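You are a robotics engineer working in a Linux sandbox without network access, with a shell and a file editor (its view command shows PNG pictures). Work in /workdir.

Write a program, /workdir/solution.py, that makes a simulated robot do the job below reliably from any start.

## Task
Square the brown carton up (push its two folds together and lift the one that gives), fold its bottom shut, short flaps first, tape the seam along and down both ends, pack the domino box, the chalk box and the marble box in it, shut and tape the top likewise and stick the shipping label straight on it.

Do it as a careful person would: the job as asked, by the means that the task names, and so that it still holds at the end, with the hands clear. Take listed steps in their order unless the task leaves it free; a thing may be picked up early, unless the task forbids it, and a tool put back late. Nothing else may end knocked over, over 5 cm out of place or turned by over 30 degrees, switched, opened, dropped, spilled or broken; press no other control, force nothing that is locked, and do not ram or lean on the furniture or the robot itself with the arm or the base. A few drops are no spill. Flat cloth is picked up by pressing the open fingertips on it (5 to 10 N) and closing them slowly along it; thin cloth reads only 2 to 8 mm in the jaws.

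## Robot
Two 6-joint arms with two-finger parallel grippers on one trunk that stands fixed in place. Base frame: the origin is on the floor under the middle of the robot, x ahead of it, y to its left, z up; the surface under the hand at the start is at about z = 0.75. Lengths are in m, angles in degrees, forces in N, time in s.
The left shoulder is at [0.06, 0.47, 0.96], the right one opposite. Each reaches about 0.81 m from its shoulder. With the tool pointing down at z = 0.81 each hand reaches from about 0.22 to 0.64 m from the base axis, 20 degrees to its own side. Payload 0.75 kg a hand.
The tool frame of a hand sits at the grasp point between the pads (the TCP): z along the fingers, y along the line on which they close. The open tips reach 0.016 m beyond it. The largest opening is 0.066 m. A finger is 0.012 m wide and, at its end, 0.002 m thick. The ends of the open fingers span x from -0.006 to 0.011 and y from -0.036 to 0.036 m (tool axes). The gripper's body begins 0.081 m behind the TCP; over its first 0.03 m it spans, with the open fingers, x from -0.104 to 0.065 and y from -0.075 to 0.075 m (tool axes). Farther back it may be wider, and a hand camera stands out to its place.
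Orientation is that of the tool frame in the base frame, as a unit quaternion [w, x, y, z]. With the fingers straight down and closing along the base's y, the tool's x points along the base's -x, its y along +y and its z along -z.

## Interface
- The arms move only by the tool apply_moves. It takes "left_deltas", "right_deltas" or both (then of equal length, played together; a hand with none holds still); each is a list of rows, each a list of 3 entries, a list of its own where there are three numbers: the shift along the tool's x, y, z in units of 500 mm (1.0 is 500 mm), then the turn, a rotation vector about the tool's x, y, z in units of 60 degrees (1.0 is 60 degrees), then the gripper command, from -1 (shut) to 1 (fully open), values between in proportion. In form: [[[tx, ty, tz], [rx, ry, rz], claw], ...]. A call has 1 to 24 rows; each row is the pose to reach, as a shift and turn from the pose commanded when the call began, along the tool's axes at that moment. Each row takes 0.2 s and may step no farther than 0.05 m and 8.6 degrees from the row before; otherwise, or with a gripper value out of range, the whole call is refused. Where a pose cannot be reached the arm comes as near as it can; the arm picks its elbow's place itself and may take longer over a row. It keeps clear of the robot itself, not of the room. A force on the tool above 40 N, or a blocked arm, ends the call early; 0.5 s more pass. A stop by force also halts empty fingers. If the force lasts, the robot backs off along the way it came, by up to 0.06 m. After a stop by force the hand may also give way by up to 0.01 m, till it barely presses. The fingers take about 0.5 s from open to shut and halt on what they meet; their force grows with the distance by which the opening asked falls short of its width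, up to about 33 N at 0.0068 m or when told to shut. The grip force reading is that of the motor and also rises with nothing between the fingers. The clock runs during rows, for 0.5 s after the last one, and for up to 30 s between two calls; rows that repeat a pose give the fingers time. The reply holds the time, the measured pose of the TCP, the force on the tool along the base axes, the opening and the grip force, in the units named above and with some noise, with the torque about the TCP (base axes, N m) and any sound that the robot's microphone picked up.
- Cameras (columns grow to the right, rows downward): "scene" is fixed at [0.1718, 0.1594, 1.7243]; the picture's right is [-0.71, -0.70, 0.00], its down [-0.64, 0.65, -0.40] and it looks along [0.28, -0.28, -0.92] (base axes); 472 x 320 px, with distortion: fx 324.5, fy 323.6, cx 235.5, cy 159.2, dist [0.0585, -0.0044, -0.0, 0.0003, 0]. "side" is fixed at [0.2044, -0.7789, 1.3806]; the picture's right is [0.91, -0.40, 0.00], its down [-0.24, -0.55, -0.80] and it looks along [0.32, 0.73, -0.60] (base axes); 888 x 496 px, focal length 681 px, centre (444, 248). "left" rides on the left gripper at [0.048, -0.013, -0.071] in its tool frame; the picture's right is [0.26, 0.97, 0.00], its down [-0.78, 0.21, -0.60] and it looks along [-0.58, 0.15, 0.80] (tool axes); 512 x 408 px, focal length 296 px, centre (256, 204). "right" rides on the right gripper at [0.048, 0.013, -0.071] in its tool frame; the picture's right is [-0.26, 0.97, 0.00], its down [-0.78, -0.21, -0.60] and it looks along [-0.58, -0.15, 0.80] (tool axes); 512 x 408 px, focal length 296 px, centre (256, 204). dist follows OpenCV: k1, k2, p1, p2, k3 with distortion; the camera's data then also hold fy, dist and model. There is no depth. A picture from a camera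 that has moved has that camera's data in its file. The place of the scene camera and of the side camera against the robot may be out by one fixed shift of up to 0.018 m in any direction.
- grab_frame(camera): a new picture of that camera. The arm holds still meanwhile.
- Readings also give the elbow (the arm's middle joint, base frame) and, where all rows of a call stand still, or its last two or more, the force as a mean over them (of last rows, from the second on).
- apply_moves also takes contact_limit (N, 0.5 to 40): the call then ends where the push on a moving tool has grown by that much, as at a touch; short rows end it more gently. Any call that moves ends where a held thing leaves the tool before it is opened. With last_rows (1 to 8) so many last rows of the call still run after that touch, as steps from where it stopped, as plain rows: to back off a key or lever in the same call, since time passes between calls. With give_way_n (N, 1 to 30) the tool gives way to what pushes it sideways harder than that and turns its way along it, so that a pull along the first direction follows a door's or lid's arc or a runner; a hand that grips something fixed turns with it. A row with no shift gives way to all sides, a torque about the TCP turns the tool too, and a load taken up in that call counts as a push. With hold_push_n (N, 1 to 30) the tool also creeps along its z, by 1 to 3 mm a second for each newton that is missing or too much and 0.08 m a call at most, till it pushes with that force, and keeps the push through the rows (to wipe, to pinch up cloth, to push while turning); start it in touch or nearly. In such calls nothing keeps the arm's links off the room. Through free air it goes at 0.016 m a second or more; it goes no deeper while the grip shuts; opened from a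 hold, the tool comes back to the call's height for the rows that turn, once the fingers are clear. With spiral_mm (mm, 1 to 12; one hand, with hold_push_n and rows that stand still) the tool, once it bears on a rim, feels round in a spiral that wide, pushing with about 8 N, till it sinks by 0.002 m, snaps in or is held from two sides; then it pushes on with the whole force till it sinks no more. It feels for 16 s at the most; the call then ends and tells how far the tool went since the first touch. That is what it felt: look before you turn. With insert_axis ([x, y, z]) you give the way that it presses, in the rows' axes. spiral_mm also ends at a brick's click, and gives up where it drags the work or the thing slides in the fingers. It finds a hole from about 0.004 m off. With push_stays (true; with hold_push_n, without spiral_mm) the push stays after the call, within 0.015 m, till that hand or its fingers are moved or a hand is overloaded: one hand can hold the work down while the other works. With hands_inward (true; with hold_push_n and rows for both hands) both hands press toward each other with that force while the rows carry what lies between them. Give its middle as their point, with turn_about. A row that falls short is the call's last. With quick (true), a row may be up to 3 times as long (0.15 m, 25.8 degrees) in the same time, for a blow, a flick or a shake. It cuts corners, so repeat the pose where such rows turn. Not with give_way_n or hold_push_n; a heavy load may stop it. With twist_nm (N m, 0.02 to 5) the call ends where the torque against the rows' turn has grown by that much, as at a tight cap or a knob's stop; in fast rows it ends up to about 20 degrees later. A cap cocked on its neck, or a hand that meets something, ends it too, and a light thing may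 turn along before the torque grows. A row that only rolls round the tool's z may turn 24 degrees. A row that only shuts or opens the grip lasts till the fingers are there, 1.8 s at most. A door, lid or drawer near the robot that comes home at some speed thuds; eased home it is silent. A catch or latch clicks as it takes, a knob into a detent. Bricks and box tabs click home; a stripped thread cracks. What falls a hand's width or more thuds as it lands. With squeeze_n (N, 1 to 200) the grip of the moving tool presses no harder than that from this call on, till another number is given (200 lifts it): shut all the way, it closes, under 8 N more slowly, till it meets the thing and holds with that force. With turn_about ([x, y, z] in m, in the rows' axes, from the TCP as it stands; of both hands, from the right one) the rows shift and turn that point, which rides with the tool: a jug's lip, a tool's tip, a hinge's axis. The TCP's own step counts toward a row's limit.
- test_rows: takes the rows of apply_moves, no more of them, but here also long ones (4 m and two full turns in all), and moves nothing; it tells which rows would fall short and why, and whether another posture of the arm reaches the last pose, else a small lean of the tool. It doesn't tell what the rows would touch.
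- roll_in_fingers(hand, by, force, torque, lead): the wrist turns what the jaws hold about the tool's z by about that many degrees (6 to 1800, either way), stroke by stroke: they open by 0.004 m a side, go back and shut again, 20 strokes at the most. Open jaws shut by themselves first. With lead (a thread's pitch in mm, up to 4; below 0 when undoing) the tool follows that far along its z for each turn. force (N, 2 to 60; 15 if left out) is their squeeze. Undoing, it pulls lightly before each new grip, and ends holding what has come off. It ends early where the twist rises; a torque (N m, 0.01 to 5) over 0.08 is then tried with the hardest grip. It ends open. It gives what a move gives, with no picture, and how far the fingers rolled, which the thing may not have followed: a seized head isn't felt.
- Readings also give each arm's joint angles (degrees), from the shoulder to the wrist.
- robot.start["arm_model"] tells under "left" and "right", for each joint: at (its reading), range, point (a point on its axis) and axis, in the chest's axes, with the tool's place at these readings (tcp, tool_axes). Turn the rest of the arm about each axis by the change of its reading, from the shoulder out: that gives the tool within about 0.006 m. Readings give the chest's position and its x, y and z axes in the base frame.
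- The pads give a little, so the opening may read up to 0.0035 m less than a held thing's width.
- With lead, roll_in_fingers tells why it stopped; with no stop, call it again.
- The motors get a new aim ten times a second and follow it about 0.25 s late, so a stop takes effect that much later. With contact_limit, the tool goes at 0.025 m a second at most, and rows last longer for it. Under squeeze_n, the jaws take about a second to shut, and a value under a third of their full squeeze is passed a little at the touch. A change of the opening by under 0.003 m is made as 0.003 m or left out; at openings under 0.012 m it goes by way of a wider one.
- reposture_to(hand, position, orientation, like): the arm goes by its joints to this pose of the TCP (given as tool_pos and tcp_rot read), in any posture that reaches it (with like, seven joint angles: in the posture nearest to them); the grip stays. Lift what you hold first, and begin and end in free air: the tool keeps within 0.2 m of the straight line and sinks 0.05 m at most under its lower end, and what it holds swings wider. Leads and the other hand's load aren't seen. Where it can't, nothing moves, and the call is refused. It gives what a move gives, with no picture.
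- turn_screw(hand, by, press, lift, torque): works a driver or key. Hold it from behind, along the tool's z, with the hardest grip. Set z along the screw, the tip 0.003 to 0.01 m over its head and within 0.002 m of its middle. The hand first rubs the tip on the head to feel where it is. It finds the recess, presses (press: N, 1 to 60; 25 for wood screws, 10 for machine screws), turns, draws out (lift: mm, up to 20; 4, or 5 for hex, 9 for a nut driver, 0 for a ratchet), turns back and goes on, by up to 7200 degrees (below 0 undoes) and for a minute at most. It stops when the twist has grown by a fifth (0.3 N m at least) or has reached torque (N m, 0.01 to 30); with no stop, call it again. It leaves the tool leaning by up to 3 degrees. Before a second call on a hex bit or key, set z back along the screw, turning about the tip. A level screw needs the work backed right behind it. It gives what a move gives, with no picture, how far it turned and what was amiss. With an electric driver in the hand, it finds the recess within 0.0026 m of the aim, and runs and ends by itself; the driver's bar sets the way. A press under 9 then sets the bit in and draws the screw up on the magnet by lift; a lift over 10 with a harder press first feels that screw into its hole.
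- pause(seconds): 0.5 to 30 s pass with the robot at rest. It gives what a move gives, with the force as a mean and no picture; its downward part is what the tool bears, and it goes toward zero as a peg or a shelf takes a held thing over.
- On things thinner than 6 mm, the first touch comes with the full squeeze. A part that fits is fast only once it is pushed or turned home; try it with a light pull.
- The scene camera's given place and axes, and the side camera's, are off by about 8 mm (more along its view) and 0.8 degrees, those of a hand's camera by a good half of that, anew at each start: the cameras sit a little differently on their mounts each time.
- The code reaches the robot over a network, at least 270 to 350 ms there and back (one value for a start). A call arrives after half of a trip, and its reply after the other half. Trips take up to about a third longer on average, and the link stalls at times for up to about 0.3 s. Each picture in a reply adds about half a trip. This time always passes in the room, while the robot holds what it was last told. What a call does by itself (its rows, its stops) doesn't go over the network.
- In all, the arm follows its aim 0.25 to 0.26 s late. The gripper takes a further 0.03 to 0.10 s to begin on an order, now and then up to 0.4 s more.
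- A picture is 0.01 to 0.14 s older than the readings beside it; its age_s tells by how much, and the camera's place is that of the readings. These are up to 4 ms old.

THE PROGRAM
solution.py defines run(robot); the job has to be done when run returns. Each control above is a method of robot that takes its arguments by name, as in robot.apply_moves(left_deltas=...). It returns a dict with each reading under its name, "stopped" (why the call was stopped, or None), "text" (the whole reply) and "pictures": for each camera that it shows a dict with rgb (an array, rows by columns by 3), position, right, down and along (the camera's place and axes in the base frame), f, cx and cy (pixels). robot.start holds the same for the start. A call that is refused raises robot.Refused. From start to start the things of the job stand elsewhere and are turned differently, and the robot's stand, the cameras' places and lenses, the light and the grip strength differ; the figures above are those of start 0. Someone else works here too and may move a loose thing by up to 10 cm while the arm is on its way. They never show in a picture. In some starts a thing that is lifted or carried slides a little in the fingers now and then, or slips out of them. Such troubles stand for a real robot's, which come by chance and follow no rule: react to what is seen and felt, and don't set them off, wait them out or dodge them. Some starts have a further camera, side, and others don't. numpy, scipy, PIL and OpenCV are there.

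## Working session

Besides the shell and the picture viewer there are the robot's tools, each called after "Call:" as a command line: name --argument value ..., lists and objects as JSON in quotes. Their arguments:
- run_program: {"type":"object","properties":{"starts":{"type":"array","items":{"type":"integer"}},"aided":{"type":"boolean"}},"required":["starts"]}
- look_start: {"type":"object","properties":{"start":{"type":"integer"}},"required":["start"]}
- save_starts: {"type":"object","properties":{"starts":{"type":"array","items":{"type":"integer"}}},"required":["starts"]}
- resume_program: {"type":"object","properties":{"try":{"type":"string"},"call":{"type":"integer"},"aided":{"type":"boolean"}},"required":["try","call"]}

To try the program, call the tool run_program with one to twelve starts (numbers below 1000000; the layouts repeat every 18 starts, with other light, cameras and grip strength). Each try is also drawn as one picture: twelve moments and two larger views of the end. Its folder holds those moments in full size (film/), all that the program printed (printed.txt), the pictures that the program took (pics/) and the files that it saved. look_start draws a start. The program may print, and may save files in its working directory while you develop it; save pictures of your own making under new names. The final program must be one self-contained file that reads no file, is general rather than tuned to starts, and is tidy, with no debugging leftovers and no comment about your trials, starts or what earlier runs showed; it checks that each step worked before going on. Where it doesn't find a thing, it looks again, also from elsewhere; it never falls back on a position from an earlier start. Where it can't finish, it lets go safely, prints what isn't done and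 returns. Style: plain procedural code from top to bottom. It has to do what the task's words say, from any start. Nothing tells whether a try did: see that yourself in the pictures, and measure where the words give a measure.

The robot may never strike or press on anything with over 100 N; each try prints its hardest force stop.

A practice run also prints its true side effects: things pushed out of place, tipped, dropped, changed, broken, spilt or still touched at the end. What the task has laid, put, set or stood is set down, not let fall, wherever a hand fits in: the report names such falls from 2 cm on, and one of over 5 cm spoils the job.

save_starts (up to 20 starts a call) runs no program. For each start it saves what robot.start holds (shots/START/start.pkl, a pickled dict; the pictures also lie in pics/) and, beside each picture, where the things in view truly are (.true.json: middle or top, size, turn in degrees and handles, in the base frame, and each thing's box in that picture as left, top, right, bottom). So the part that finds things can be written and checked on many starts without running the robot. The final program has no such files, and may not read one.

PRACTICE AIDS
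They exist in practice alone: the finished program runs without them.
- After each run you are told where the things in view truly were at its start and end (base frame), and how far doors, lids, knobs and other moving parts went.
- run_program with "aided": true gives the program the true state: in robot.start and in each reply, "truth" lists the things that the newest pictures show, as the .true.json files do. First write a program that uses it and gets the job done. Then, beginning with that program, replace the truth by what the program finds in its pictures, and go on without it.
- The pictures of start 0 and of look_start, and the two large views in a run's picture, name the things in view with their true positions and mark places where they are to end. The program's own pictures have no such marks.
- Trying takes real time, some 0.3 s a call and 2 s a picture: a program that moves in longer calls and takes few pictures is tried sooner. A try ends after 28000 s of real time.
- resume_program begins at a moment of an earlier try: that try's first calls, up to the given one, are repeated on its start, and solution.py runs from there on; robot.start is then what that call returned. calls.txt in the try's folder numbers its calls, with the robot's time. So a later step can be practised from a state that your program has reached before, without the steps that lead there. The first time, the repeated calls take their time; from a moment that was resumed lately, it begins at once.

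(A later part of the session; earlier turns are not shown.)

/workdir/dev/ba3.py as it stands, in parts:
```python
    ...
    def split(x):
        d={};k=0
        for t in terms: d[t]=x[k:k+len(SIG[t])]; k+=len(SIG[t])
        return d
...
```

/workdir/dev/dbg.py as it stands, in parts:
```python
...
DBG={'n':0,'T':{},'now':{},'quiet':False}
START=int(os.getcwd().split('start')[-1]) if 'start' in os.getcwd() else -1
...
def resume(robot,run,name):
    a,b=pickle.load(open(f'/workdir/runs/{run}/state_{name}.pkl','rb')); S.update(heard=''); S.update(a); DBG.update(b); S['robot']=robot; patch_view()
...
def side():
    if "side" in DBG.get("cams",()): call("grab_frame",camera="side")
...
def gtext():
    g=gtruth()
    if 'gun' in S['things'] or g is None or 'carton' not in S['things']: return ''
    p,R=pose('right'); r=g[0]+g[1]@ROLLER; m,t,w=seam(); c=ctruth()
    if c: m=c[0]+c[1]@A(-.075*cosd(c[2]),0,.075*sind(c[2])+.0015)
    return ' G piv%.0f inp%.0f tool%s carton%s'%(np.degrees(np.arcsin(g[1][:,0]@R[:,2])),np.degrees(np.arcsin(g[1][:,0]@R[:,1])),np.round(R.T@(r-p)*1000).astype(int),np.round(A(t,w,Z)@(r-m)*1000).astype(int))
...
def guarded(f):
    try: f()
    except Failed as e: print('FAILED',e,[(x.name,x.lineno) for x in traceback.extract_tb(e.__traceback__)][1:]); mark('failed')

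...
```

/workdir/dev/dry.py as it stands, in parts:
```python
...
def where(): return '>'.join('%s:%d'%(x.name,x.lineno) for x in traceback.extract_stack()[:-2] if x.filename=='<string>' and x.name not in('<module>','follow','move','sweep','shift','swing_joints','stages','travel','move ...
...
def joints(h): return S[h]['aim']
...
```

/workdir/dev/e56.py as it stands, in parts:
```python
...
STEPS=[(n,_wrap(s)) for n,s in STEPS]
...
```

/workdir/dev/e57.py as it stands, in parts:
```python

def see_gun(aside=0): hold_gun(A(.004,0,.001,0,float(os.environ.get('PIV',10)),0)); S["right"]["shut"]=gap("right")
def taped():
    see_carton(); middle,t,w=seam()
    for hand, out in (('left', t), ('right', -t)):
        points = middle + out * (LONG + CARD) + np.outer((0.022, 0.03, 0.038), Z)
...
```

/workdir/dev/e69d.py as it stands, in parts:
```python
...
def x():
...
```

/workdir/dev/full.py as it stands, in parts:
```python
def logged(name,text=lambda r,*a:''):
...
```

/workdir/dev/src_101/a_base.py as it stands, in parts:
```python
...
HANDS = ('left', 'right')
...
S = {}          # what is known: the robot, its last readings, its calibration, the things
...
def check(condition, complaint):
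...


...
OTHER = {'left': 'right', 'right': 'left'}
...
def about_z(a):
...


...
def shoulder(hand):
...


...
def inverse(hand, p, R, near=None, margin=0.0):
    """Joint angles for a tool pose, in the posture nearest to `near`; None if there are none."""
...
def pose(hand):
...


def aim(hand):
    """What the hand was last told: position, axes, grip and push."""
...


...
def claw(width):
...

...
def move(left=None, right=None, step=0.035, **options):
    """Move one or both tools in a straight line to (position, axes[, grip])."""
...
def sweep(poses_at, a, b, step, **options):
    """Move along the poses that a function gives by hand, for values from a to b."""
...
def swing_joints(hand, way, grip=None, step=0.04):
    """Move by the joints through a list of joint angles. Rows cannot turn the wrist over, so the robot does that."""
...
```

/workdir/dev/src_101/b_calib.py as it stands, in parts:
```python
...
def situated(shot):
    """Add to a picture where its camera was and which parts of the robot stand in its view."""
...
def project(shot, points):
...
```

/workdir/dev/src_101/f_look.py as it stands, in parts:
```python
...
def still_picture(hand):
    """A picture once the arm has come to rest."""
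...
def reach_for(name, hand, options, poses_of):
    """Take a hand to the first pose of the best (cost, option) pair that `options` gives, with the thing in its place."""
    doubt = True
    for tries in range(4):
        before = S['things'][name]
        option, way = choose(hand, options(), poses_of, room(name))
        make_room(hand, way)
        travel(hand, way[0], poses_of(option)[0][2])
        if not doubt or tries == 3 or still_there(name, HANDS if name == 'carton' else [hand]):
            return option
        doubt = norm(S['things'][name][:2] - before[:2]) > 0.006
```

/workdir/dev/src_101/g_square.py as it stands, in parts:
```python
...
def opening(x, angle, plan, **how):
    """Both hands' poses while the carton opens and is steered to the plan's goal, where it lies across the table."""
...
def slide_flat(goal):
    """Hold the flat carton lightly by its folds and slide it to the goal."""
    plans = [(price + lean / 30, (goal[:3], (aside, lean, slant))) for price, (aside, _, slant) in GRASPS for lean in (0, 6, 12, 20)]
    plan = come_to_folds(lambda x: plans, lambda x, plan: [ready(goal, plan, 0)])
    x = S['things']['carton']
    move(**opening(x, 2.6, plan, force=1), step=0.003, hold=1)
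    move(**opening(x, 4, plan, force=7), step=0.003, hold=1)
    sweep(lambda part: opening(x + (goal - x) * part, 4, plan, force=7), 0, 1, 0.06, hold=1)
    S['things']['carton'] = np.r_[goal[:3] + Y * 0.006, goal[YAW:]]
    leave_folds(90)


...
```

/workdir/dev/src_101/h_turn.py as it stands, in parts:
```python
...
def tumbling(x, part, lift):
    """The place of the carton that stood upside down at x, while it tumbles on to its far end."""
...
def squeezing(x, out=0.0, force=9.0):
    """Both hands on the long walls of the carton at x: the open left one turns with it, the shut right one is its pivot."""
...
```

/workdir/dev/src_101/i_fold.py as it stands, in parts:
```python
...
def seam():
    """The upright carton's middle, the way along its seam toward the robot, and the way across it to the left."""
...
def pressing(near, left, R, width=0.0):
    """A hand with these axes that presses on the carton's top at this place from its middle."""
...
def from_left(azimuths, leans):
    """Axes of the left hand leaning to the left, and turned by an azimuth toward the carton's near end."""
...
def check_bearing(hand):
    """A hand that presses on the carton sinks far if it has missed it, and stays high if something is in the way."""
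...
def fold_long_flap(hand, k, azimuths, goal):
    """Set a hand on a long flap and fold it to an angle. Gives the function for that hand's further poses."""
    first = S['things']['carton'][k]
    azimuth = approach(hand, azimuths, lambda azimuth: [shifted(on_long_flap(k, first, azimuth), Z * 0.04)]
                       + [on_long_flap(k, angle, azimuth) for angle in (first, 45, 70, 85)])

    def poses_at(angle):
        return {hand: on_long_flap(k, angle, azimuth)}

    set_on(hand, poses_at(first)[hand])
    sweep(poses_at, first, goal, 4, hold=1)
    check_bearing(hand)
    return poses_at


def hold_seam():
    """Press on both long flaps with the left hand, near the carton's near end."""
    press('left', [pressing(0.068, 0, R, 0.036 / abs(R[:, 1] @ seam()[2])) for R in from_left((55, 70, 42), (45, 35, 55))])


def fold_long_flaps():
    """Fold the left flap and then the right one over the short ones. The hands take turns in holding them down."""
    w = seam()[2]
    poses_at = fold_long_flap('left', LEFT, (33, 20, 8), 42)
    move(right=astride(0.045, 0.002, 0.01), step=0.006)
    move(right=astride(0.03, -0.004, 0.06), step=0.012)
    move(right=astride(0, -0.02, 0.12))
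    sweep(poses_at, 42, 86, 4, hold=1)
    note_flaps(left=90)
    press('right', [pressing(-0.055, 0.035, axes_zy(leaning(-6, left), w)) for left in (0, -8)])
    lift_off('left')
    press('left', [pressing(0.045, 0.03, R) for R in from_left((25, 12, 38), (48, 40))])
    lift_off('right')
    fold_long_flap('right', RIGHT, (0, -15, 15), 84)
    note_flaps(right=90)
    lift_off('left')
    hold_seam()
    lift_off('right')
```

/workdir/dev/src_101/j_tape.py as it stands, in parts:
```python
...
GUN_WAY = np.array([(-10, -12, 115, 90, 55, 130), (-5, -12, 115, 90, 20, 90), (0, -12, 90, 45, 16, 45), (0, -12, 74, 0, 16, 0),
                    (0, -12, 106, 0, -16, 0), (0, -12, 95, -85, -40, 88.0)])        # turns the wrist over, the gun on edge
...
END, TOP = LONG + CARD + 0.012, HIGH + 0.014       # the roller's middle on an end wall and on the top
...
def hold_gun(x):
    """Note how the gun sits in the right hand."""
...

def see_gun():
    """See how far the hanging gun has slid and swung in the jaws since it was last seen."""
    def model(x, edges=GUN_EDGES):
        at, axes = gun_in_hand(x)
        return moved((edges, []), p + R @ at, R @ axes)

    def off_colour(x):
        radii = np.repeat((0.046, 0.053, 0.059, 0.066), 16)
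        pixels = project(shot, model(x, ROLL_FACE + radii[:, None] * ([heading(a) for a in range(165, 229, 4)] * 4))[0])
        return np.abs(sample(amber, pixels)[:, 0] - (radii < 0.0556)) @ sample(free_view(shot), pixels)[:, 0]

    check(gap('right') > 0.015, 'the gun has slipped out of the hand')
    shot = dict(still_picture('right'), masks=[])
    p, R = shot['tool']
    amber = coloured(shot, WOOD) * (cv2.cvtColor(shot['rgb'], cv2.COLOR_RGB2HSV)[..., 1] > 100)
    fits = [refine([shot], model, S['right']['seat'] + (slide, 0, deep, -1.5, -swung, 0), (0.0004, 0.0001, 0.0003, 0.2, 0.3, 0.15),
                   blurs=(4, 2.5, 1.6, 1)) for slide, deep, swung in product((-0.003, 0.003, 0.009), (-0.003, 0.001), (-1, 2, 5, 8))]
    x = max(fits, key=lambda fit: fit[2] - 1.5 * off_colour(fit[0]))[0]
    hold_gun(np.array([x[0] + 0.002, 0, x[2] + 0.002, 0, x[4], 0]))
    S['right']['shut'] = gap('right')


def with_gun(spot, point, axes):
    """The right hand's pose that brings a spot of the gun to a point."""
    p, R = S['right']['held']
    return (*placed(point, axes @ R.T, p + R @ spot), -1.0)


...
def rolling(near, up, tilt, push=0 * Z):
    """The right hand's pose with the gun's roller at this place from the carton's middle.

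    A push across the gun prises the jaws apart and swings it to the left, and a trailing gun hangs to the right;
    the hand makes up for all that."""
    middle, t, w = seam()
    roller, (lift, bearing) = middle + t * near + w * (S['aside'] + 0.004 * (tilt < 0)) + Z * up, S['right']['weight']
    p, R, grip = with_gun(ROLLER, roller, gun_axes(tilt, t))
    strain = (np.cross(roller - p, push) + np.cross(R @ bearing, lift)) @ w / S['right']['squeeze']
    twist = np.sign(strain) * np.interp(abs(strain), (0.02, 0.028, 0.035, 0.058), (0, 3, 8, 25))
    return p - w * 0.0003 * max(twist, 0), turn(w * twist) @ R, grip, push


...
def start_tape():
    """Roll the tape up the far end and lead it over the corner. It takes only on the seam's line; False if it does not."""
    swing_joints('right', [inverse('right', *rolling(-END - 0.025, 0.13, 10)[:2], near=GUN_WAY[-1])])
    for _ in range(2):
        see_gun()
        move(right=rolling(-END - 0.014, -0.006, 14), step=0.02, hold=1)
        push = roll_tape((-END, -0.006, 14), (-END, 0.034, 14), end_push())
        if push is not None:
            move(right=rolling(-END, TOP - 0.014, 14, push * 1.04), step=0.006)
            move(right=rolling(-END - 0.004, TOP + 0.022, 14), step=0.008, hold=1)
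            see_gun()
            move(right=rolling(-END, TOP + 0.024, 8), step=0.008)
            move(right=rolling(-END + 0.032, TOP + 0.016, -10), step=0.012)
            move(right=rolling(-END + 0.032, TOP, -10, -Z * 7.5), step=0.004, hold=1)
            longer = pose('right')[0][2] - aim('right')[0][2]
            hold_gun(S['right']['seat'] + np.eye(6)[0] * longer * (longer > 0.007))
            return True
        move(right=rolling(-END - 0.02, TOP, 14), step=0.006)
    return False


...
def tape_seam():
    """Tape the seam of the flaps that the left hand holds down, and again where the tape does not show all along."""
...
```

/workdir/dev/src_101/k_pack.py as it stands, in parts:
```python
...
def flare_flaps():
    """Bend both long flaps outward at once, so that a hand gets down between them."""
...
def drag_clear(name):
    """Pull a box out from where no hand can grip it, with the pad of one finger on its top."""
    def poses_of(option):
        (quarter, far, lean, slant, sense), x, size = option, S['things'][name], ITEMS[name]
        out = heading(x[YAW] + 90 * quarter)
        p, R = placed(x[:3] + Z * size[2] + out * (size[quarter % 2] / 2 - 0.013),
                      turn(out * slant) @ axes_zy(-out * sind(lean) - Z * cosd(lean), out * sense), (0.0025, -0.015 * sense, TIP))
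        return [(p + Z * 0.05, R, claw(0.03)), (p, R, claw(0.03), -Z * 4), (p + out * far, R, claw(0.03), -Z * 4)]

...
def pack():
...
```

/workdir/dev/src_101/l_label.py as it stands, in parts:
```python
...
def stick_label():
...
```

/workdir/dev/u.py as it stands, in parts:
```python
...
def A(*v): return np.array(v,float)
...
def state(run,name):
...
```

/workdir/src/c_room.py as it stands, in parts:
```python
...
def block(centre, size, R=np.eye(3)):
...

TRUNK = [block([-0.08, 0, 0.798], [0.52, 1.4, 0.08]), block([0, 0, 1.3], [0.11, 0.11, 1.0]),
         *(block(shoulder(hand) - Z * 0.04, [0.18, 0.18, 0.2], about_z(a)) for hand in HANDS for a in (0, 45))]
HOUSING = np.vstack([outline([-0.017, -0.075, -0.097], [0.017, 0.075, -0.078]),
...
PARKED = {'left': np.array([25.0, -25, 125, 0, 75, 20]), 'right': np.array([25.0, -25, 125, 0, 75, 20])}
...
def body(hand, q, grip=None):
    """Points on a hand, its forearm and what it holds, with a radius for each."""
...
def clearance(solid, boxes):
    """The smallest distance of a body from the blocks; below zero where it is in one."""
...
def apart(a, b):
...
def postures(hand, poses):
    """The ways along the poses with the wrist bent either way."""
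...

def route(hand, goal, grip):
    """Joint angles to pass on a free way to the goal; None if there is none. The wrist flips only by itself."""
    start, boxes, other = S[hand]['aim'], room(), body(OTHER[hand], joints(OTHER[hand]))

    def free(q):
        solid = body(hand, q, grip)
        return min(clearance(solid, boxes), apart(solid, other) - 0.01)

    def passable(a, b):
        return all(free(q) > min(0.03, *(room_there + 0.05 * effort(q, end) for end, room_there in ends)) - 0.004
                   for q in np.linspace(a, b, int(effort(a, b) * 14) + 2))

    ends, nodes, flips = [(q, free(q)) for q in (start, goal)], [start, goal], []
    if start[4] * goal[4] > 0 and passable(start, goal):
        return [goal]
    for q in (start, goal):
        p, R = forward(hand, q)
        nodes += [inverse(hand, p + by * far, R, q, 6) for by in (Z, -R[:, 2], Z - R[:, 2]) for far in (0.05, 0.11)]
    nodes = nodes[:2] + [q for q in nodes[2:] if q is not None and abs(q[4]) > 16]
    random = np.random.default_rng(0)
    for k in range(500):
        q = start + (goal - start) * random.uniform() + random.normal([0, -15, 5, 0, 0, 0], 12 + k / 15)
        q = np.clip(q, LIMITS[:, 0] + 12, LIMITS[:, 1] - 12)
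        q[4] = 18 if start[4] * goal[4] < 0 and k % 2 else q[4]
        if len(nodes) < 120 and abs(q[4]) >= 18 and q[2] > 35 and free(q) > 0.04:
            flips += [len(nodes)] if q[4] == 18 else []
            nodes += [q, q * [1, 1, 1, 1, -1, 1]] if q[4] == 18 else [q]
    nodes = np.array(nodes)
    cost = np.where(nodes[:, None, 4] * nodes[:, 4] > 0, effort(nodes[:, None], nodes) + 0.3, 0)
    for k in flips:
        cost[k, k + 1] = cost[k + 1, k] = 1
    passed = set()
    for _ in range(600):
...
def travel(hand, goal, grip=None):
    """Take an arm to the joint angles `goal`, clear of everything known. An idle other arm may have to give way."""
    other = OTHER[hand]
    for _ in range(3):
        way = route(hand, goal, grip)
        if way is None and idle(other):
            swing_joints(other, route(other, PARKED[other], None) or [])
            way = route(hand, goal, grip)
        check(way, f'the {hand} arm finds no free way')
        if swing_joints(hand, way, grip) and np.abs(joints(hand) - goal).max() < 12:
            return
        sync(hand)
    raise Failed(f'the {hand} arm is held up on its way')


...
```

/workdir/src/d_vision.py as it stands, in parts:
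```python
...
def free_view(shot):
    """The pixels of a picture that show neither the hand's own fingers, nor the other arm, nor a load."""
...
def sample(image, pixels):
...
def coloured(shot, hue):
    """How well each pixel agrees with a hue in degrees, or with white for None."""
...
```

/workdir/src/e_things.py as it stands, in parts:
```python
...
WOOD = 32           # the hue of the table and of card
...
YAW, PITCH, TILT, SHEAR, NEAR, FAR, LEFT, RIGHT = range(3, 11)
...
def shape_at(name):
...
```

```bash
cd /workdir; cat > dev/ed.py <<'E'
def sub(f,a,b):
    f='/workdir/'+f; s=open(f).read(); assert s.count(a)==1,(f,a,s.count(a)); open(f,'w').write(s.replace(a,b))
E
python - <<'E'
exec(open('dev/ed.py').read())
sub('src/j_tape.py','''def see_gun():
    """See how far''','''def amber(shot):
    """How well each pixel agrees with the tape's colour, which is deeper than the card's."""
    return coloured(shot, WOOD) * (cv2.cvtColor(shot['rgb'], cv2.COLOR_RGB2HSV)[..., 1] > 100)


def see_gun():
    """See how far''')
sub('src/j_tape.py',"sample(amber, pixels)","sample(tape, pixels)")
sub('src/j_tape.py',"""    amber = coloured(shot, WOOD) * (cv2.cvtColor(shot['rgb'], cv2.COLOR_RGB2HSV)[..., 1] > 100)
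""","""    tape = amber(shot)
""")
sub('src/j_tape.py','''def with_gun(spot''','''def see_roller():
    """See from the left hand, which holds the seam, how far the tape on the gun's roller is to one side. Make up for that."""
    (_, t, w), (p, R), shot = seam(), pose('right'), still_picture('left')
    line = np.arange(-90, 91) / 1000
    pixels = project(shot, p + R @ S['right']['point'] + t * 0.012 + line[:, None, None] * w + np.outer(np.arange(0, 0.021, 0.004), Z))
    seen = sample(free_view(dict(shot, masks=shot['masks'][:2])), pixels)
    profile = ((sample(amber(shot), pixels) - 0.4) * seen).mean((1, 2))
    score = np.correlate(profile, np.r_[-np.ones(12), np.full(49, 0.5), -np.ones(12)], 'same') - 30 * np.abs(line)
    if score.max() > 8:
        hold_gun(S['right']['seat'] + np.r_[R.T @ w * line[np.argmax(score)], 0, 0, 0])
    S['roller'] = line[np.argmax(score)], score.max()


def with_gun(spot''')
sub('src/j_tape.py',"""w * (S['aside'] + 0.004 * (tilt < 0))""","""w * (S['aside'] + 0.003 * (-50 < tilt < -20))""")
sub('src/j_tape.py',"""    swing_joints('right', [inverse('right', *rolling(-END - 0.025, 0.13, 10)[:2], near=GUN_WAY[-1])])
    for _ in range(2):
        see_gun()
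        move(right=rolling(-END - 0.014""","""    swing_joints('right', [inverse('right', *rolling(-END + 0.04, 0.13, 10)[:2], near=GUN_WAY[-1])])
    for _ in range(2):
        see_gun()
        move(right=rolling(-END + 0.04, TOP + 0.04, 14), hold=1)
        see_roller()
        move(right=rolling(-END - 0.022, TOP + 0.03, 14), step=0.02)
        move(right=rolling(-END - 0.014""")
sub('src/j_tape.py',"""            move(right=rolling(-END + 0.032, TOP + 0.016, -10), step=0.012)
""","""            move(right=rolling(-END + 0.032, TOP + 0.016, -10), step=0.012, hold=1)
            see_roller()
            move(right=rolling(-END + 0.032, TOP + 0.012, -10), step=0.004)
""")
sub('src/j_tape.py',"""        move(right=rolling(-END - 0.02, TOP, 14), step=0.006)
    return False""","""        move(right=rolling(-END - 0.02, TOP + 0.05, 14), step=0.008)
    return False""")
sub('src/i_fold.py',"""[pressing(0.068, 0, R, 0.036 / abs(R[:, 1] @ seam()[2])) for R in""","""[pressing(0.07, 0.003, R, 0.06) for R in""")
sub('src/i_fold.py',"""    sweep(poses_at, first, goal, 4, hold=1)
    check_bearing(hand)
    return poses_at""","""    sweep(poses_at, first, goal, 4, hold=1)
    return poses_at""")
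sub('src/i_fold.py',"""    sweep(poses_at, 42, 86, 4, hold=1)
""","""    sweep(poses_at, 42, 86, 4, hold=1)
    check_bearing('left')
""")
sub('src/i_fold.py',"""    fold_long_flap('right', RIGHT, (0, -15, 15), 84)
""","""    fold_long_flap('right', RIGHT, (0, -15, 15), 84)
    check_bearing('right')
""")
E
cat > dev/q39.py <<'E'
exec(open('/workdir/dev/u.py').read())
for run,m in (('101_start44','take_gun2'),('101_start46','take_gun1'),('101_start60','take_gun1')):
    state(run,m); S['aside']=0; mid,t,w=seam(); hold_gun(np.r_[0,0,0,0,0,0.])
    for a in (55,70,42):
      for lean in (45,35):
        R=from_left([a],[lean])[0]
        for tgt in (pressing(.068,0,R,.036/abs(R[:,1]@w)),pressing(.07,.003,R,.06)):
            q=inverse('left',*tgt[:2],near=S['left']['aim'])
            if q is None: print('--',end=' '); continue
            g=rolling(-.025,TOP,-18); qr=inverse('right',*g[:2],near=GUN_WAY[-1])
            s=situated(dict(rgb=np.zeros((408,512,3),np.uint8),f=296.,c=A(255.5,203.5),hand='left',q=q-S['left']['offset'],other=PARKED['right'],gap=(tgt[2]+1)*.033))
            pts=mid+t*-.093+Z*(TOP+.02)+np.outer(np.arange(-.05,.051,.005),w)
            print(a,lean,'%.3f'%apart(body('left',q,tgt[2]),body('right',qr,-.3)),''.join('.#'[int(a)] for a in sample(free_view(s),project(s,pts))[:,0]),end=' | ')
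        print()
E
python dev/q39.py
```

```text
55 45 0.046 #####................ | 55 45 0.048 #########............ | 
55 35 0.026 #####................ | 55 35 0.029 ##########........... | 
70 45 0.046 ############......... | 70 45 0.050 ##################... | 
70 35 0.026 ############......... | 70 35 0.027 ##################... | 
42 45 0.042 ..................... | 42 45 0.044 ##................... | 
42 35 0.023 ..................... | 42 35 0.026 ##................... | 
55 45 0.046 ######............... | 55 45 0.048 ##########........... | 
55 35 0.026 ######............... | 55 35 0.029 ###########.......... | 
70 45 0.046 #############........ | 70 45 0.050 ###################.. | 
70 35 0.026 #############........ | 70 35 0.027 ###################.. | 
42 45 0.042 ..................... | 42 45 0.044 ###.................. | 
42 35 0.023 #.................... | 42 35 0.026 ###.................. | 
55 45 0.046 #####................ | 55 45 0.048 ##########........... | 
55 35 0.026 #####................ | 55 35 0.029 ##########........... | 
70 45 0.046 ############......... | 70 45 0.050 ##################... | 
70 35 0.026 ############......... | 70 35 0.027 ##################... | 
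42 45 0.042 ..................... | 42 45 0.044 ##................... | 
42 35 0.023 ..................... | 42 35 0.026 ##................... | 
```

```bash
cd /workdir; python - <<'E'
exec(open('dev/ed.py').read())
sub('src/i_fold.py',"from_left((55, 70, 42), (45, 35, 55))","from_left((68, 61, 54), (45, 35, 55))")
E
cat >> dev/full.py <<'E'
logged('see_roller',lambda r:'%s %s'%(np.round(S['roller'],3),gtext()))
E
cat dev/mocks.py | head -60; cat dev/e57.py | tail -12; cat dev/all.txt | tr '\n' ' '
```

```text
DRY=True
def still_there(name,hands): return True
_gap=gap
def gap(h):
    st=str(traceback.extract_stack())
    if S[h]['grip']>-1 or sys._getframe(1).f_code.co_name in('body','situated'): return _gap(h)
    if 'pick_box' in st or 'set_box' in st:
        f=sys._getframe()
        while f.f_code.co_name not in('pick_box','set_box'): f=f.f_back
        return ITEMS[f.f_locals['name']][1]
    return 0.02 if 'gun' not in S['things'] else 0.003
if 'flare_flaps' in globals():
    _flare=flare_flaps
    def flare_flaps(): _flare(); note_flaps(left=-25,right=-25)
    _set_box=set_box
    def set_box(h,name,grasp,way): say('      ',h,name,np.round(way[-1],3),'lean %.0f'%np.degrees(np.arccos(-grasp[1][2,2])),'camera %.0f'%grasp[1][0,0]); _set_box(h,name,grasp,way)
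    _pick=pick_box
    def pick_box(h,name,*a): IGNORE.add(name); return _pick(h,name,*a)
def seen_grasp(h,name,g): return g
def see_label(*a): return A(0.001,0.003,2)
def taped(): return True
def see_gun(*a): S['right']['shut']=gap('right')
def folds_give(*a): return True
_see=see_carton
def see_carton(hands=HANDS,*a,**k):
    _see([h for h in hands if idle(h)])
    if S['things']['carton'][TILT]>45:
        s=look(hands[-1],points_of('carton')[::6],0.36,60,-X); p,R=forward('right',S['right']['aim']); c=p+R@S['right']['mount'][0]; d=c-S['things']['carton'][:3]
        say('      end view: slant %.0f azimuth %.0f dist %.2f'%(np.degrees(np.arccos(unit(d)[2])),yaw_of(d),norm(d)),np.round(S['right']['aim']))
    for hand, out in (('left', t), ('right', -t)):
        points = middle + out * (LONG + CARD) + np.outer((0.022, 0.03, 0.038), Z)
        look(hand, np.vstack([points - w * 0.06, points + w * 0.06]), 0.25, 50, out)
    return True
def stages():
    S['aside']=0
    for closed in (False,True):
        S['things']['carton']=upright(closed); note_flaps(near=90,far=90,left=90,right=90)
        for h in HANDS: S[h]['aim']=PARKED[h]
        hold_seam(); taken=take_gun(); lay_tape(); put_gun_back(*taken); taped()
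    for n in ITEMS: del S['things'][n]
    stick_label()
009_start0:survey 009_start1:survey 060_start2:survey 060_start3:survey 060_start4:survey 060_start5:survey 060_start6:survey 009_start7:survey 060_start8:survey 084_start9:survey1 084_start13:survey1 084_start17:survey1 
```

```bash
cd /workdir; echo "def see_roller(): S['roller']=(0,0)" >> dev/mocks.py; python - <<'E'
import glob,re
L={}
for f in sorted(glob.glob('/workdir/runs/*/state_survey1.pkl')):
    r=f.split('/')[-2]; L[int(r.split('start')[1])%18]=r
print(sorted(L)); open('/workdir/dev/all.txt','w').write('\n'.join(L[k]+':survey1' for k in sorted(L))+'\n')
E
cat dev/all.txt | tr '\n' ' '; cat dev/e57.py | head -20; cat dev/dry.py | head -50
```

```text
[0, 1, 2, 3, 4, 5, 6, 7, 8, 9, 10, 11, 12, 13, 14, 15, 16, 17]
101_start54:survey1 101_start55:survey1 101_start56:survey1 101_start57:survey1 098_start40:survey1 101_start59:survey1 101_start60:survey1 098_start43:survey1 101_start44:survey1 101_start45:survey1 101_start46:survey1 101_start47:survey1 097_start30:survey1 101_start49:survey1 097_start14:survey1 097_start15:survey1 097_start16:survey1 101_start53:survey1 
def see_gun(aside=0): hold_gun(A(.004,0,.001,0,float(os.environ.get('PIV',10)),0)); S["right"]["shut"]=gap("right")
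def taped():
    see_carton(); middle,t,w=seam()
    for hand, out in (('left', t), ('right', -t)):
        points = middle + out * (LONG + CARD) + np.outer((0.022, 0.03, 0.038), Z)
        look(hand, np.vstack([points - w * 0.06, points + w * 0.06]), 0.25, 50, out)
    return True
def stages():
    S['aside']=0
    for closed in (False,True):
        S['things']['carton']=upright(closed); note_flaps(near=90,far=90,left=90,right=90)
        for h in HANDS: S[h]['aim']=PARKED[h]
        hold_seam(); taken=take_gun(); lay_tape(); put_gun_back(*taken); taped()
    for n in ITEMS: del S['things'][n]
    stick_label()
# dry.py eN.py run:mark [run:mark ...] [-v] : runs stages() of an experiment on a kinematic mock
import sys,os,traceback,builtins
exec(open('/workdir/dev/u.py').read())
os.makedirs('/tmp/dry',exist_ok=True); os.chdir('/tmp/dry')
exec(open('/workdir/dev/dbg.py').read()); exec(open('/workdir/dev/'+sys.argv[1]).read())
V='-v' in sys.argv; say=builtins.print
def where(): return '>'.join('%s:%d'%(x.name,x.lineno) for x in traceback.extract_stack()[:-2] if x.filename=='<string>' and x.name not in('<module>','follow','move','sweep','shift','swing_joints','stages','travel','move_exactly'))
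def play(tracks,**o):
    worst={}; q5=99; lim=99; parts={n:shape_at(n)[1] for n in S['things'] if n!='carton' and n not in IGNORE}; parts['trunk']=TRUNK
    for k in range(max(map(len,tracks.values()))):
        for h,tr in tracks.items(): S[h]['aim'],S[h]['grip'],S[h]['push']=tr[min(k,len(tr)-1)]
        B={h:body(h,S[h]['aim'],S[h]['grip']) for h in HANDS}
        for h in tracks:
            q=S[h]['aim']; q5=min(q5,abs(q[4])); lim=min(lim,(q-LIMITS[:,0]).min(),(LIMITS[:,1]-q).min(),q[2]-20)
            for n,b in parts.items(): worst[h[0]+':'+n]=min(worst.get(h[0]+':'+n,9),clearance(B[h],b))
        worst['arms']=min(worst.get('arms',9),apart(*B.values()))
    DBG['t']=DBG.get('t',0)+max(map(len,tracks.values()))*.2+1
    bad=' '.join('%s=%.0f'%(k,v*1000) for k,v in worst.items() if v<0.012)+(' q5=%.0f'%q5 if q5<17 and 'travel' not in str(traceback.extract_stack()) else '')+(' lim=%.0f'%lim if lim<6 else '')
    flip=len(tracks)==1 and 'swing_joints' in str(traceback.extract_stack()) and q5<17
    if flip and not V and bad.strip().startswith('q5'): return True
    if 'worst' in DBG:
        for k,v in [(k,v*1000) for k,v in worst.items()]+[('q5',99 if flip else q5),('lim',lim)]:
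            if v<DBG['worst'].get(k,(25,))[0]: DBG['worst'][k]=(v,where().split('>')[-1])
    elif bad.strip() or V: say('   ',where(),bad,[np.round(S[h]['aim']).astype(int).tolist() for h in tracks])
    return True
IGNORE=set()
def call(n,**k): return S['read']
GRASP=float(os.environ.get('GRASP',33))
_move=move
def move(*a,**k):
    S['heard']='rip'; return _move(*a,**k)
def joints(h): return S[h]['aim']
def gap(h): return (S[h]['grip']+1)*.033
def sync(h): pass
def reposture(h,q,c): S[h]["aim"]=q
def picture(h): return None
def see_carton_again(shots): pass
def see_carton(hands=HANDS,*a,**k):
    for hand in hands: look(hand,points_of('carton')[::6],0.4,32,unit([-0.3,-SIDE[hand],0]))
def locate(name,shots): return True
rep=side=scene=mark=lambda *a,**k:None
if os.path.exists('/workdir/dev/mocks.py'): exec(open('/workdir/dev/mocks.py').read())
for arg in sys.argv[2:]:
    if arg[0]=='-': continue
    r,m=arg.split(':'); S.clear(); state(r,m); patch_view(); S['bare']=np.minimum(S['bare'],np.maximum(CELLS[...,0]-S['things']['stand'][0]+TABLE_BEFORE_STAND,0)); S['read']=dict(S.get('read',{}),right_grasp_force=GRASP); DBG['t']=0; t0=time.process_time(); say(r)
    try: stages(); say('    ok, robot time %.0f cpu %.0f'%(DBG['t'],time.process_time()-t0))
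    except Failed as e: say('    FAILED',[(x.name,x.lineno) for x in traceback.extract_tb(e.__traceback__)][2:],e)
```

```bash
cd /workdir; cat dev/e64.py | head -30; (timeout 560 python dev/dry.py e64.py $(head -9 dev/all.txt) > /tmp/d1.txt 2>&1 &  timeout 560 python dev/dry.py e64.py $(tail -9 dev/all.txt) > /tmp/d2.txt 2>&1; wait); cat /tmp/d1.txt /tmp/d2.txt | grep -v "^       " | cut -c1-260
```

```text
def stages():
    DBG['worst']={}
    for n,s in STEPS[1:]: s()
    say('   ',{k:(round(v[0]),v[1]) for k,v in DBG['worst'].items() if v[0]<12})
101_start54
      end view: slant 64 azimuth -180 dist 0.36 [ 93.   5. 121. -41.  87.  53.]
      end view: slant 64 azimuth -180 dist 0.36 [ 90.  -9. 129. -41.  66.  94.]
    FAILED [('fill', 11), ('turn_over', 135), ('tumble', 116), ('approach', 144), ('choose', 107)] the right arm has no room or no reach
101_start55
      end view: slant 64 azimuth -180 dist 0.36 [ 103.    2.  146.  -94.   68. -113.]
      end view: slant 64 azimuth -180 dist 0.36 [105.  14. 138. -93.  80. -89.]
    FAILED [('fill', 11), ('turn_over', 135), ('tumble', 116), ('approach', 144), ('choose', 107)] the right arm has no room or no reach
101_start56
      end view: slant 64 azimuth -180 dist 0.36 [ 94.   3. 123. -40.  88.  53.]
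      end view: slant 64 azimuth -180 dist 0.36 [ 91. -11. 130. -40.  67.  95.]
    FAILED [('fill', 11), ('turn_over', 135), ('tumble', 116), ('approach', 144), ('choose', 107)] the right arm has no room or no reach
101_start57
      end view: slant 64 azimuth -180 dist 0.36 [ 105.   -1.  151.  -92.   69. -112.]
      end view: slant 64 azimuth -180 dist 0.36 [ 103.    2.  146.  -93.   68. -114.]
    FAILED [('fill', 11), ('turn_over', 135), ('tumble', 116), ('approach', 144), ('choose', 107)] the right arm has no room or no reach
098_start40
      end view: slant 64 azimuth -180 dist 0.36 [ 93.   5. 121. -41.  88.  53.]
      end view: slant 64 azimuth -180 dist 0.36 [ 90.  -9. 129. -40.  67.  94.]
    FAILED [('fill', 11), ('turn_over', 135), ('tumble', 116), ('approach', 144), ('choose', 107)] the right arm has no room or no reach
101_start59
      end view: slant 64 azimuth -180 dist 0.36 [ 99.   4. 129. -42.  94.  41.]
      end view: slant 64 azimuth -180 dist 0.36 [100.  11. 124. -45.  98.  30.]
    {'lim': (8, 'overbend:205'), 'l:domino box': (9, 'leave_folds:81'), 'r:trunk': (4, 'approach:145'), 'l:label': (1, 'set_grip:342')}
    ok, robot time 1027 cpu 25
101_start60
      end view: slant 64 azimuth -180 dist 0.36 [ 93.  -5. 123. -40.  69.  95.]
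      end view: slant 64 azimuth -180 dist 0.36 [110.  11. 141. -88.  82. -90.]
    FAILED [('fill', 11), ('turn_over', 135), ('tumble', 116), ('approach', 144), ('choose', 107)] the right arm has no room or no reach
098_start43
      end view: slant 64 azimuth -180 dist 0.36 [ 96. -22. 148. -64.  52. 162.]
      end view: slant 64 azimuth -180 dist 0.36 [ 90.  -7. 125. -40.  68.  93.]
    FAILED [('fill', 11), ('turn_over', 135), ('tumble', 116), ('approach', 144), ('choose', 107)] the right arm has no room or no reach
101_start44
      end view: slant 64 azimuth -180 dist 0.36 [ 105.    1.  149.  -92.   69. -112.]
      end view: slant 64 azimuth -180 dist 0.36 [ 104.    3.  144.  -93.   68. -115.]
    FAILED [('fill', 11), ('turn_over', 135), ('tumble', 116), ('approach', 144), ('choose', 107)] the right arm has no room or no reach
101_start45
      end view: slant 64 azimuth -180 dist 0.36 [ 88. -12. 131. -41.  66.  92.]
      end view: slant 64 azimuth -180 dist 0.36 [ 94. -20. 146. -66.  50. 162.]
    FAILED [('fill', 11), ('turn_over', 135), ('tumble', 116), ('approach', 144), ('choose', 107)] the right arm has no room or no reach
101_start46
      end view: slant 64 azimuth -180 dist 0.36 [ 88.  -9. 129. -41.  65.  92.]
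      end view: slant 64 azimuth -180 dist 0.36 [ 88.  -5. 124. -40.  66.  92.]
    FAILED [('fill', 11), ('turn_over', 135), ('tumble', 116), ('approach', 144), ('choose', 107)] the right arm has no room or no reach
101_start47
      end view: slant 64 azimuth -180 dist 0.36 [104.   6. 127. -39.  96.  43.]
      end view: slant 64 azimuth -180 dist 0.36 [100.   2. 124. -37.  91.  57.]
    FAILED [('fill', 11), ('turn_over', 135), ('tumble', 116), ('approach', 144), ('choose', 107)] the right arm has no room or no reach
097_start30
      end view: slant 64 azimuth -180 dist 0.36 [ 96. -26. 151. -63.  53. 161.]
      end view: slant 64 azimuth -180 dist 0.36 [ 90.  -9. 128. -40.  67.  93.]
    FAILED [('fill', 11), ('turn_over', 135), ('tumble', 116), ('approach', 144), ('choose', 107)] the right arm has no room or no reach
101_start49
      end view: slant 64 azimuth -180 dist 0.36 [102.   5. 127. -40.  96.  42.]
      end view: slant 64 azimuth -180 dist 0.36 [ 98.   1. 124. -38.  90.  56.]
    FAILED [('fill', 11), ('turn_over', 135), ('tumble', 116), ('approach', 144), ('choose', 107)] the right arm has no room or no reach
097_start14
      end view: slant 64 azimuth -180 dist 0.36 [ 96. -21. 149. -65.  51. 165.]
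      end view: slant 64 azimuth -180 dist 0.36 [ 90.  -7. 127. -40.  66.  95.]
    FAILED [('fill', 11), ('turn_over', 135), ('tumble', 116), ('approach', 144), ('choose', 107)] the right arm has no room or no reach
097_start15
      end view: slant 64 azimuth -180 dist 0.36 [ 104.    2.  148.  -93.   68. -111.]
      end view: slant 64 azimuth -180 dist 0.36 [ 103.    4.  143.  -93.   68. -114.]
    FAILED [('fill', 11), ('turn_over', 135), ('tumble', 116), ('approach', 144), ('choose', 107)] the right arm has no room or no reach
097_start16
      end view: slant 64 azimuth -180 dist 0.36 [ 95. -20. 146. -64.  51. 162.]
      end view: slant 64 azimuth -180 dist 0.36 [ 90.  -4. 121. -40.  68.  92.]
    FAILED [('fill', 11), ('turn_over', 135), ('tumble', 116), ('approach', 144), ('choose', 107)] the right arm has no room or no reach
101_start53
      end view: slant 64 azimuth -180 dist 0.36 [102.   6. 129. -40.  95.  43.]
      end view: slant 64 azimuth -180 dist 0.36 [ 99.   1. 126. -38.  90.  57.]
    FAILED [('fill', 11), ('turn_over', 135), ('tumble', 116), ('approach', 144), ('choose', 107)] the right arm has no room or no reach
```

```bash
cd /workdir; cat > dev/q31.py <<'E'
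exec(open('/workdir/dev/u.py').read())
state('101_start54','close_end1'); x=S['things']['carton']; x=np.r_[x[:3], x[YAW], -180, 0, 180 - x[SHEAR], np.zeros(4), np.full(4, 90)]
for f in (0,.3,.6,1):
  for out in (0,.03):
    t=squeezing(tumbling(x,f,.02),out)['right']
    for w in postures('right',[t]):
        pts,r=body('right',w[0],-1); d=np.hypot(*(pts-shoulder('right'))[:,:2].T)-r; d[pts[:,2]-r>1.02]=9; k=np.argmin(d); print(f,out,np.round(w[0]),pts[k],r[k],round(d[k],3),round(clearance((pts,r),TRUNK[:1]),3))
E
python dev/q31.py
```

```text
0 0 [ 22.   6. 160. -47. -72.  11.] [ 0.1949 -0.4152  1.0349] 0.045 0.101 0.061
0 0.03 [ 14.   4. 164. -55. -75.  10.] [ 0.1847 -0.4394  1.0355] 0.045 0.083 0.053
0.3 0 [ 13.  -1. 144. -70. -66.  35.] [ 0.2665 -0.4226  1.0509] 0.045 0.167 0.147
0.3 0.03 [   6.   -3.  147.  104.   70. -145.] [ 0.2578 -0.4487  1.0511] 0.045 0.154 0.141
0.3 0.03 [  6.  -3. 147. -76. -70.  35.] [ 0.2578 -0.4487  1.0511] 0.045 0.154 0.141
0.6 0 [   9.    8.  128.   98.   72. -135.] [ 0.3398 -0.4268  1.062 ] 0.045 0.238 0.207
0.6 0 [  9.   8. 128. -82. -72.  45.] [ 0.3398 -0.4268  1.062 ] 0.045 0.238 0.207
0.6 0.03 [   3.    6.  130.   94.   75. -136.] [ 0.3349 -0.4539  1.0622] 0.045 0.23 0.203
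0.6 0.03 [  3.   6. 130. -86. -75.  44.] [ 0.3349 -0.4539  1.0622] 0.045 0.23 0.203
1 0 [   7.   30.  105.   89.   80. -135.] [ 0.3915 -0.4319  1.0564] 0.045 0.289 0.239
1 0 [  7.  30. 105. -91. -80.  45.] [ 0.3915 -0.4319  1.0564] 0.045 0.289 0.239
1 0.03 [   2.   30.  106.   86.   83. -135.] [ 0.3914 -0.4561  1.0568] 0.045 0.287 0.239
1 0.03 [  2.  30. 106. -94. -83.  45.] [ 0.3914 -0.4561  1.0568] 0.045 0.287 0.239
```

```bash
cd /workdir; python - <<'E'
exec(open('dev/ed.py').read())
sub('src/c_room.py',"""         *(block(shoulder(hand) - Z * 0.04, [0.18, 0.18, 0.2], about_z(a)) for hand in HANDS for a in (0, 45))]""",
"""         *(block(shoulder(hand) - Z * 0.06, [0.17, 0.17, 0.17]) for hand in HANDS)]""")
sub('src/c_room.py',"""    for _ in range(3):
        way = route(hand, goal, grip)
        if way is None""","""    for tries in range(4):
        if tries == 2:
            swing_joints(hand, route(hand, PARKED[hand], None) or [])
        way = route(hand, goal, grip)
        if way is None""")
E
sed -i "s/^        say('      end view.*/        pass/" dev/mocks.py
(timeout 570 python dev/dry.py e64.py $(head -9 dev/all.txt) > /tmp/d1.txt 2>&1 &  timeout 570 python dev/dry.py e64.py $(tail -9 dev/all.txt) > /tmp/d2.txt 2>&1; wait); cat /tmp/d1.txt /tmp/d2.txt | grep -v "^       " | cut -c1-260
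```

```text
101_start54
    FAILED [('fill', 11), ('turn_over', 138), ('stand_carton', 79), ('carry_carton', 58), ('reach_for', 156), ('travel', 168), ('check', 20)] the right arm finds no free way
101_start55
    {'lim': (11, 'reach_for:156'), 'l:label': (1, 'set_grip:342'), 'r:trunk': (-7, 'cut_tape:215')}
    ok, robot time 1014 cpu 22
101_start56
    {'r:trunk': (-7, 'cut_tape:215'), 'l:label': (1, 'set_grip:342')}
    ok, robot time 1009 cpu 25
101_start57
    {'lim': (11, 'reach_for:156'), 'r:trunk': (-7, 'cut_tape:215'), 'l:label': (1, 'set_grip:342')}
    ok, robot time 1018 cpu 25
098_start40
    {'r:trunk': (-7, 'cut_tape:215'), 'l:label': (1, 'set_grip:342')}
    ok, robot time 1014 cpu 25
101_start59
    {'lim': (8, 'overbend:205'), 'l:label': (1, 'set_grip:342')}
    ok, robot time 1027 cpu 23
101_start60
    {'lim': (9, 'look:24'), 'r:trunk': (-7, 'cut_tape:215'), 'l:label': (0, 'set_grip:342')}
    ok, robot time 1032 cpu 24
098_start43
    {'r:trunk': (-7, 'cut_tape:215'), 'l:label': (1, 'set_grip:342')}
    ok, robot time 1013 cpu 24
101_start44
    {'lim': (10, 'look:24'), 'r:trunk': (-7, 'cut_tape:215'), 'l:label': (1, 'set_grip:342')}
    ok, robot time 1011 cpu 22
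101_start45
    {'lim': (10, 'fold_short_flaps:122'), 'l:label': (1, 'set_grip:342'), 'r:trunk': (-7, 'cut_tape:215'), 'l:trunk': (12, 'pick_box:109')}
    ok, robot time 1012 cpu 25
101_start46
    {'lim': (11, 'slide_flat:102'), 'r:trunk': (-6, 'cut_tape:215'), 'l:label': (1, 'set_grip:342')}
    ok, robot time 1035 cpu 23
101_start47
    {'lim': (9, 'open_carton:167'), 'r:trunk': (-7, 'cut_tape:215'), 'l:label': (1, 'set_grip:342')}
    ok, robot time 1009 cpu 26
097_start30
    {'r:trunk': (-7, 'cut_tape:215'), 'l:label': (1, 'set_grip:342')}
    ok, robot time 1004 cpu 24
101_start49
    {'lim': (8, 'open_carton:167'), 'r:trunk': (-7, 'cut_tape:215'), 'l:label': (1, 'set_grip:342')}
    ok, robot time 1006 cpu 26
097_start14
    {'lim': (10, 'look:24'), 'r:trunk': (-7, 'cut_tape:215'), 'l:label': (1, 'set_grip:342')}
    ok, robot time 991 cpu 24
097_start15
    {'l:label': (1, 'set_grip:342'), 'lim': (12, 'reach_for:156'), 'r:trunk': (-7, 'cut_tape:215')}
    ok, robot time 1047 cpu 26
097_start16
    {'lim': (10, 'fold_short_flaps:122'), 'r:trunk': (-7, 'cut_tape:215'), 'l:label': (1, 'set_grip:342'), 'r:stand': (8, 'start_tape:193')}
    ok, robot time 990 cpu 25
101_start53
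    {'lim': (10, 'open_carton:167'), 'l:label': (1, 'set_grip:342'), 'r:trunk': (-7, 'cut_tape:215'), 'l:trunk': (9, 'pick_box:109')}
    ok, robot time 1035 cpu 26
```

```bash
cd /workdir; cat > dev/e72.py <<'E'
_route=route
def route(hand,goal,grip):
    r=_route(hand,goal,grip)
    if r is None:
        for q in (S[hand]['aim'],goal):
            b=body(hand,q,grip); say('  NOWAY',hand,np.round(q),[round(clearance(b,[t]),3) for t in TRUNK],{n:round(clearance(b,shape_at(n)[1]),3) for n in S['things']},round(apart(b,body(OTHER[hand],joints(OTHER[hand]))),3))
    return r
_cut=cut_tape
def cut_tape():
    _cut()
    for near,up,tilt in((END,-.008,-24),(END+.04,0,-30),(END+.02,.12,-25)):
        q=inverse('right',*rolling(near,up,tilt)[:2],near=S['right']['aim']); b=body('right',q,-1); say(near,np.round(q),[round(clearance(b,[t]),3) for t in TRUNK],b[0][np.argmin([clearance((p[None],r),TRUNK) for p,r in zip(*b)])])
def stages():
    DBG['worst']={}
    for n,s in STEPS[1:]: s()
E
python dev/dry.py e72.py 101_start54:survey1 101_start55:survey1 | grep -v "^       "
```

```text
101_start54
0.1255 [ 59.  -3. 145. -14. -60. -16.] [0.088, 0.12, 0.472, 0.072] [ 0.1656 -0.2944  1.0562]
0.1655 [ 73.  -4. 145.   1. -58. -31.] [0.057, 0.065, 0.442, 0.087] [ 0.2309 -0.1153  0.8626]
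0.1455 [ 65. -22. 133. -14. -29. -12.] [0.16, 0.099, 0.493, 0.156] [ 0.1244 -0.1257  1.1529]
  NOWAY right [  22.   -4.   86. -149.  -70.  -53.] [0.36, 0.329, 0.659, 0.234] {'domino box': 0.457, 'chalk box': 0.455, 'marble box': 0.527, 'label': 0.436, 'stand': 0.377, 'carton': 0.168, 'gun': 0.374} 0.262
  NOWAY right [ 88.  21. 123. -92.  89.  54.] [0.062, 0.032, 0.411, 0.156] {'domino box': 0.22, 'chalk box': 0.273, 'marble box': 0.343, 'label': 0.318, 'stand': 0.412, 'carton': 0.033, 'gun': 0.374} 0.162
  NOWAY right [  22.   -4.   86. -149.  -70.  -53.] [0.36, 0.329, 0.659, 0.234] {'domino box': 0.457, 'chalk box': 0.455, 'marble box': 0.527, 'label': 0.436, 'stand': 0.377, 'carton': 0.168, 'gun': 0.374} 0.511
  NOWAY right [ 88.  21. 123. -92.  89.  54.] [0.062, 0.032, 0.411, 0.156] {'domino box': 0.22, 'chalk box': 0.273, 'marble box': 0.343, 'label': 0.318, 'stand': 0.412, 'carton': 0.033, 'gun': 0.374} 0.341
    FAILED [('fill', 11), ('turn_over', 138), ('stand_carton', 79), ('carry_carton', 58), ('reach_for', 156), ('travel', 168), ('check', 20)] the right arm finds no free way
101_start55
0.1255 [ 59.  -3. 145. -14. -60. -16.] [0.088, 0.12, 0.472, 0.072] [ 0.1656 -0.2944  1.056 ]
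0.1655 [ 73.  -4. 145.   1. -58. -31.] [0.056, 0.065, 0.442, 0.087] [ 0.2309 -0.1153  0.8624]
0.1455 [ 65. -22. 133. -14. -29. -12.] [0.16, 0.099, 0.492, 0.155] [ 0.1244 -0.1257  1.1527]
0.1255 [ 59.  14. 147. -12. -79. -20.] [0.066, 0.12, 0.457, 0.055] [ 0.1649 -0.2956  1.0243]
0.1655 [ 73.  13. 147.   1. -77. -31.] [0.048, 0.065, 0.429, 0.07] [ 0.228  -0.1141  0.8132]
0.1455 [ 65. -13. 141.  -9. -46. -18.] [0.099, 0.099, 0.469, 0.104] [ 0.1244 -0.1257  1.0797]
    ok, robot time 1014 cpu 23
```

```bash
cd /workdir; python - <<'E'
exec(open('dev/ed.py').read())
sub('src/c_room.py',"[0.11, 0.11, 1.0]","[0.08, 0.08, 1.0]")
sub('src/c_room.py',"def route(hand, goal, grip):","def route(hand, goal, grip, wanted=0.03):")
sub('src/c_room.py',"free(q) > min(0.03, *","free(q) > min(wanted, *")
sub('src/c_room.py',"np.random.default_rng(0)\n    for k in range(500)","np.random.default_rng(int(wanted * 1000))\n    for k in range(500)")
sub('src/c_room.py',"free(q) > 0.04:","free(q) > wanted + 0.01:")
sub('src/c_room.py',"""            way = route(hand, goal, grip)
        check(way""","""            way = route(hand, goal, grip)
        way = way or route(hand, goal, grip, 0.02) or route(hand, goal, grip, 0.012)
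        check(way""")
E
sed -n 210,217p src/j_tape.py
cat > dev/e72.py <<'E'
_route=route
def route(hand,goal,grip,*a):
    r=_route(hand,goal,grip,*a)
    if r is None: say('  NOWAY',hand,np.round(goal),a,where()[-60:])
    return r
def stages():
    DBG['worst']={}
    for n,s in STEPS[1:]: s()
E
(timeout 570 python dev/dry.py e72.py $(head -9 dev/all.txt) > /tmp/d1.txt 2>&1 &  timeout 570 python dev/dry.py e72.py $(tail -9 dev/all.txt) > /tmp/d2.txt 2>&1; wait); cat /tmp/d1.txt /tmp/d2.txt | grep -v "^       " | cut -c1-200 | tr '\n' ' ' | sed 's/robot time//g; s/  */ /g'
```

```text
def cut_tape():
    """Lead the tape round the near corner, roll down that end and tip the gun till its blade cuts."""
    roll_to(END, TOP, -40, S['right']['push'], 0.005)
    move(right=rolling(END + 0.008, TOP + 0.004, -43), step=0.008)
    move(right=rolling(END + 0.018, TOP, -54), step=0.012)
    move(right=rolling(END + 0.014, TOP - 0.036, -54), step=0.008, hold=1)
    push = roll_tape((END, TOP - 0.035, -54), (END, -0.008, -54), -end_push())
101_start54 ok, 1019 cpu 29 101_start55 ok, 1006 cpu 23 101_start56 ok, 1010 cpu 26 101_start57 ok, 1015 cpu 25 098_start40 ok, 1009 cpu 26 101_start59 ok, 1024 cpu 22 101_start60 ok, 1023 cpu 23 098_start43 ok, 1007 cpu 22 101_start44 ok, 1003 cpu 20 101_start45 ok, 1007 cpu 27 101_start46 ok, 1029 cpu 22 101_start47 ok, 1009 cpu 27 097_start30 ok, 1003 cpu 25 101_start49 ok, 1005 cpu 26 097_start14 ok, 985 cpu 24 097_start15 ok, 1043 cpu 25 097_start16 ok, 984 cpu 24 101_start53 ok, 1031 cpu 25 
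```

```bash
cd /workdir; python - <<'E'
exec(open('dev/ed.py').read())
sub('src/g_square.py',"""    move(**opening(x, 2.6, plan, force=1), step=0.003, hold=1)
    move(**opening(x, 4, plan, force=7), step=0.003, hold=1)
    sweep(lambda part: opening(x + (goal - x) * part, 4, plan, force=7), 0, 1, 0.06, hold=1)""",
"""    move(**opening(x, 2.6, plan, force=1), step=0.003, hold=1)
    up = max(pose('left')[0][2] - aim('left')[0][2], 0) + 0.0005
    move(**opening(x, 4, plan, force=7, up=up), step=0.003, hold=1)
    sweep(lambda part: opening(x + (goal - x) * part, 4, plan, force=7, up=up), 0, 1, 0.06, hold=1)""")
sub('src/k_pack.py',"(p, R, claw(0.03), -Z * 4), (p + out * far, R, claw(0.03), -Z * 4)]","(p, R, claw(0.03), -Z * 9), (p + out * far, R, claw(0.03), -Z * 9)]")
E
cat dev/full.py > dev/e73.py; cat >> dev/e73.py <<'E'
def run(robot):
    DBG['quiet']=True
    if START==53:
        resume(robot,'101_start53','turn_over1'); DBG['quiet']=True
        def part():
            flare_flaps(); drag_clear('domino box'); drag_clear('domino box'); drag_clear('chalk box'); pack()
    else:
        resume(robot,'101_start%d'%START,'fold_short_flaps2'); DBG['quiet']=True
        def part():
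            fold_long_flaps(); tape_seam(); stick_label()
    guarded(part)
E
bash dev/mk.sh e73.py; grep turn_over runs/101_start53/marks.txt
```

```text
turn_over1 288 t 653 cpu 52
```

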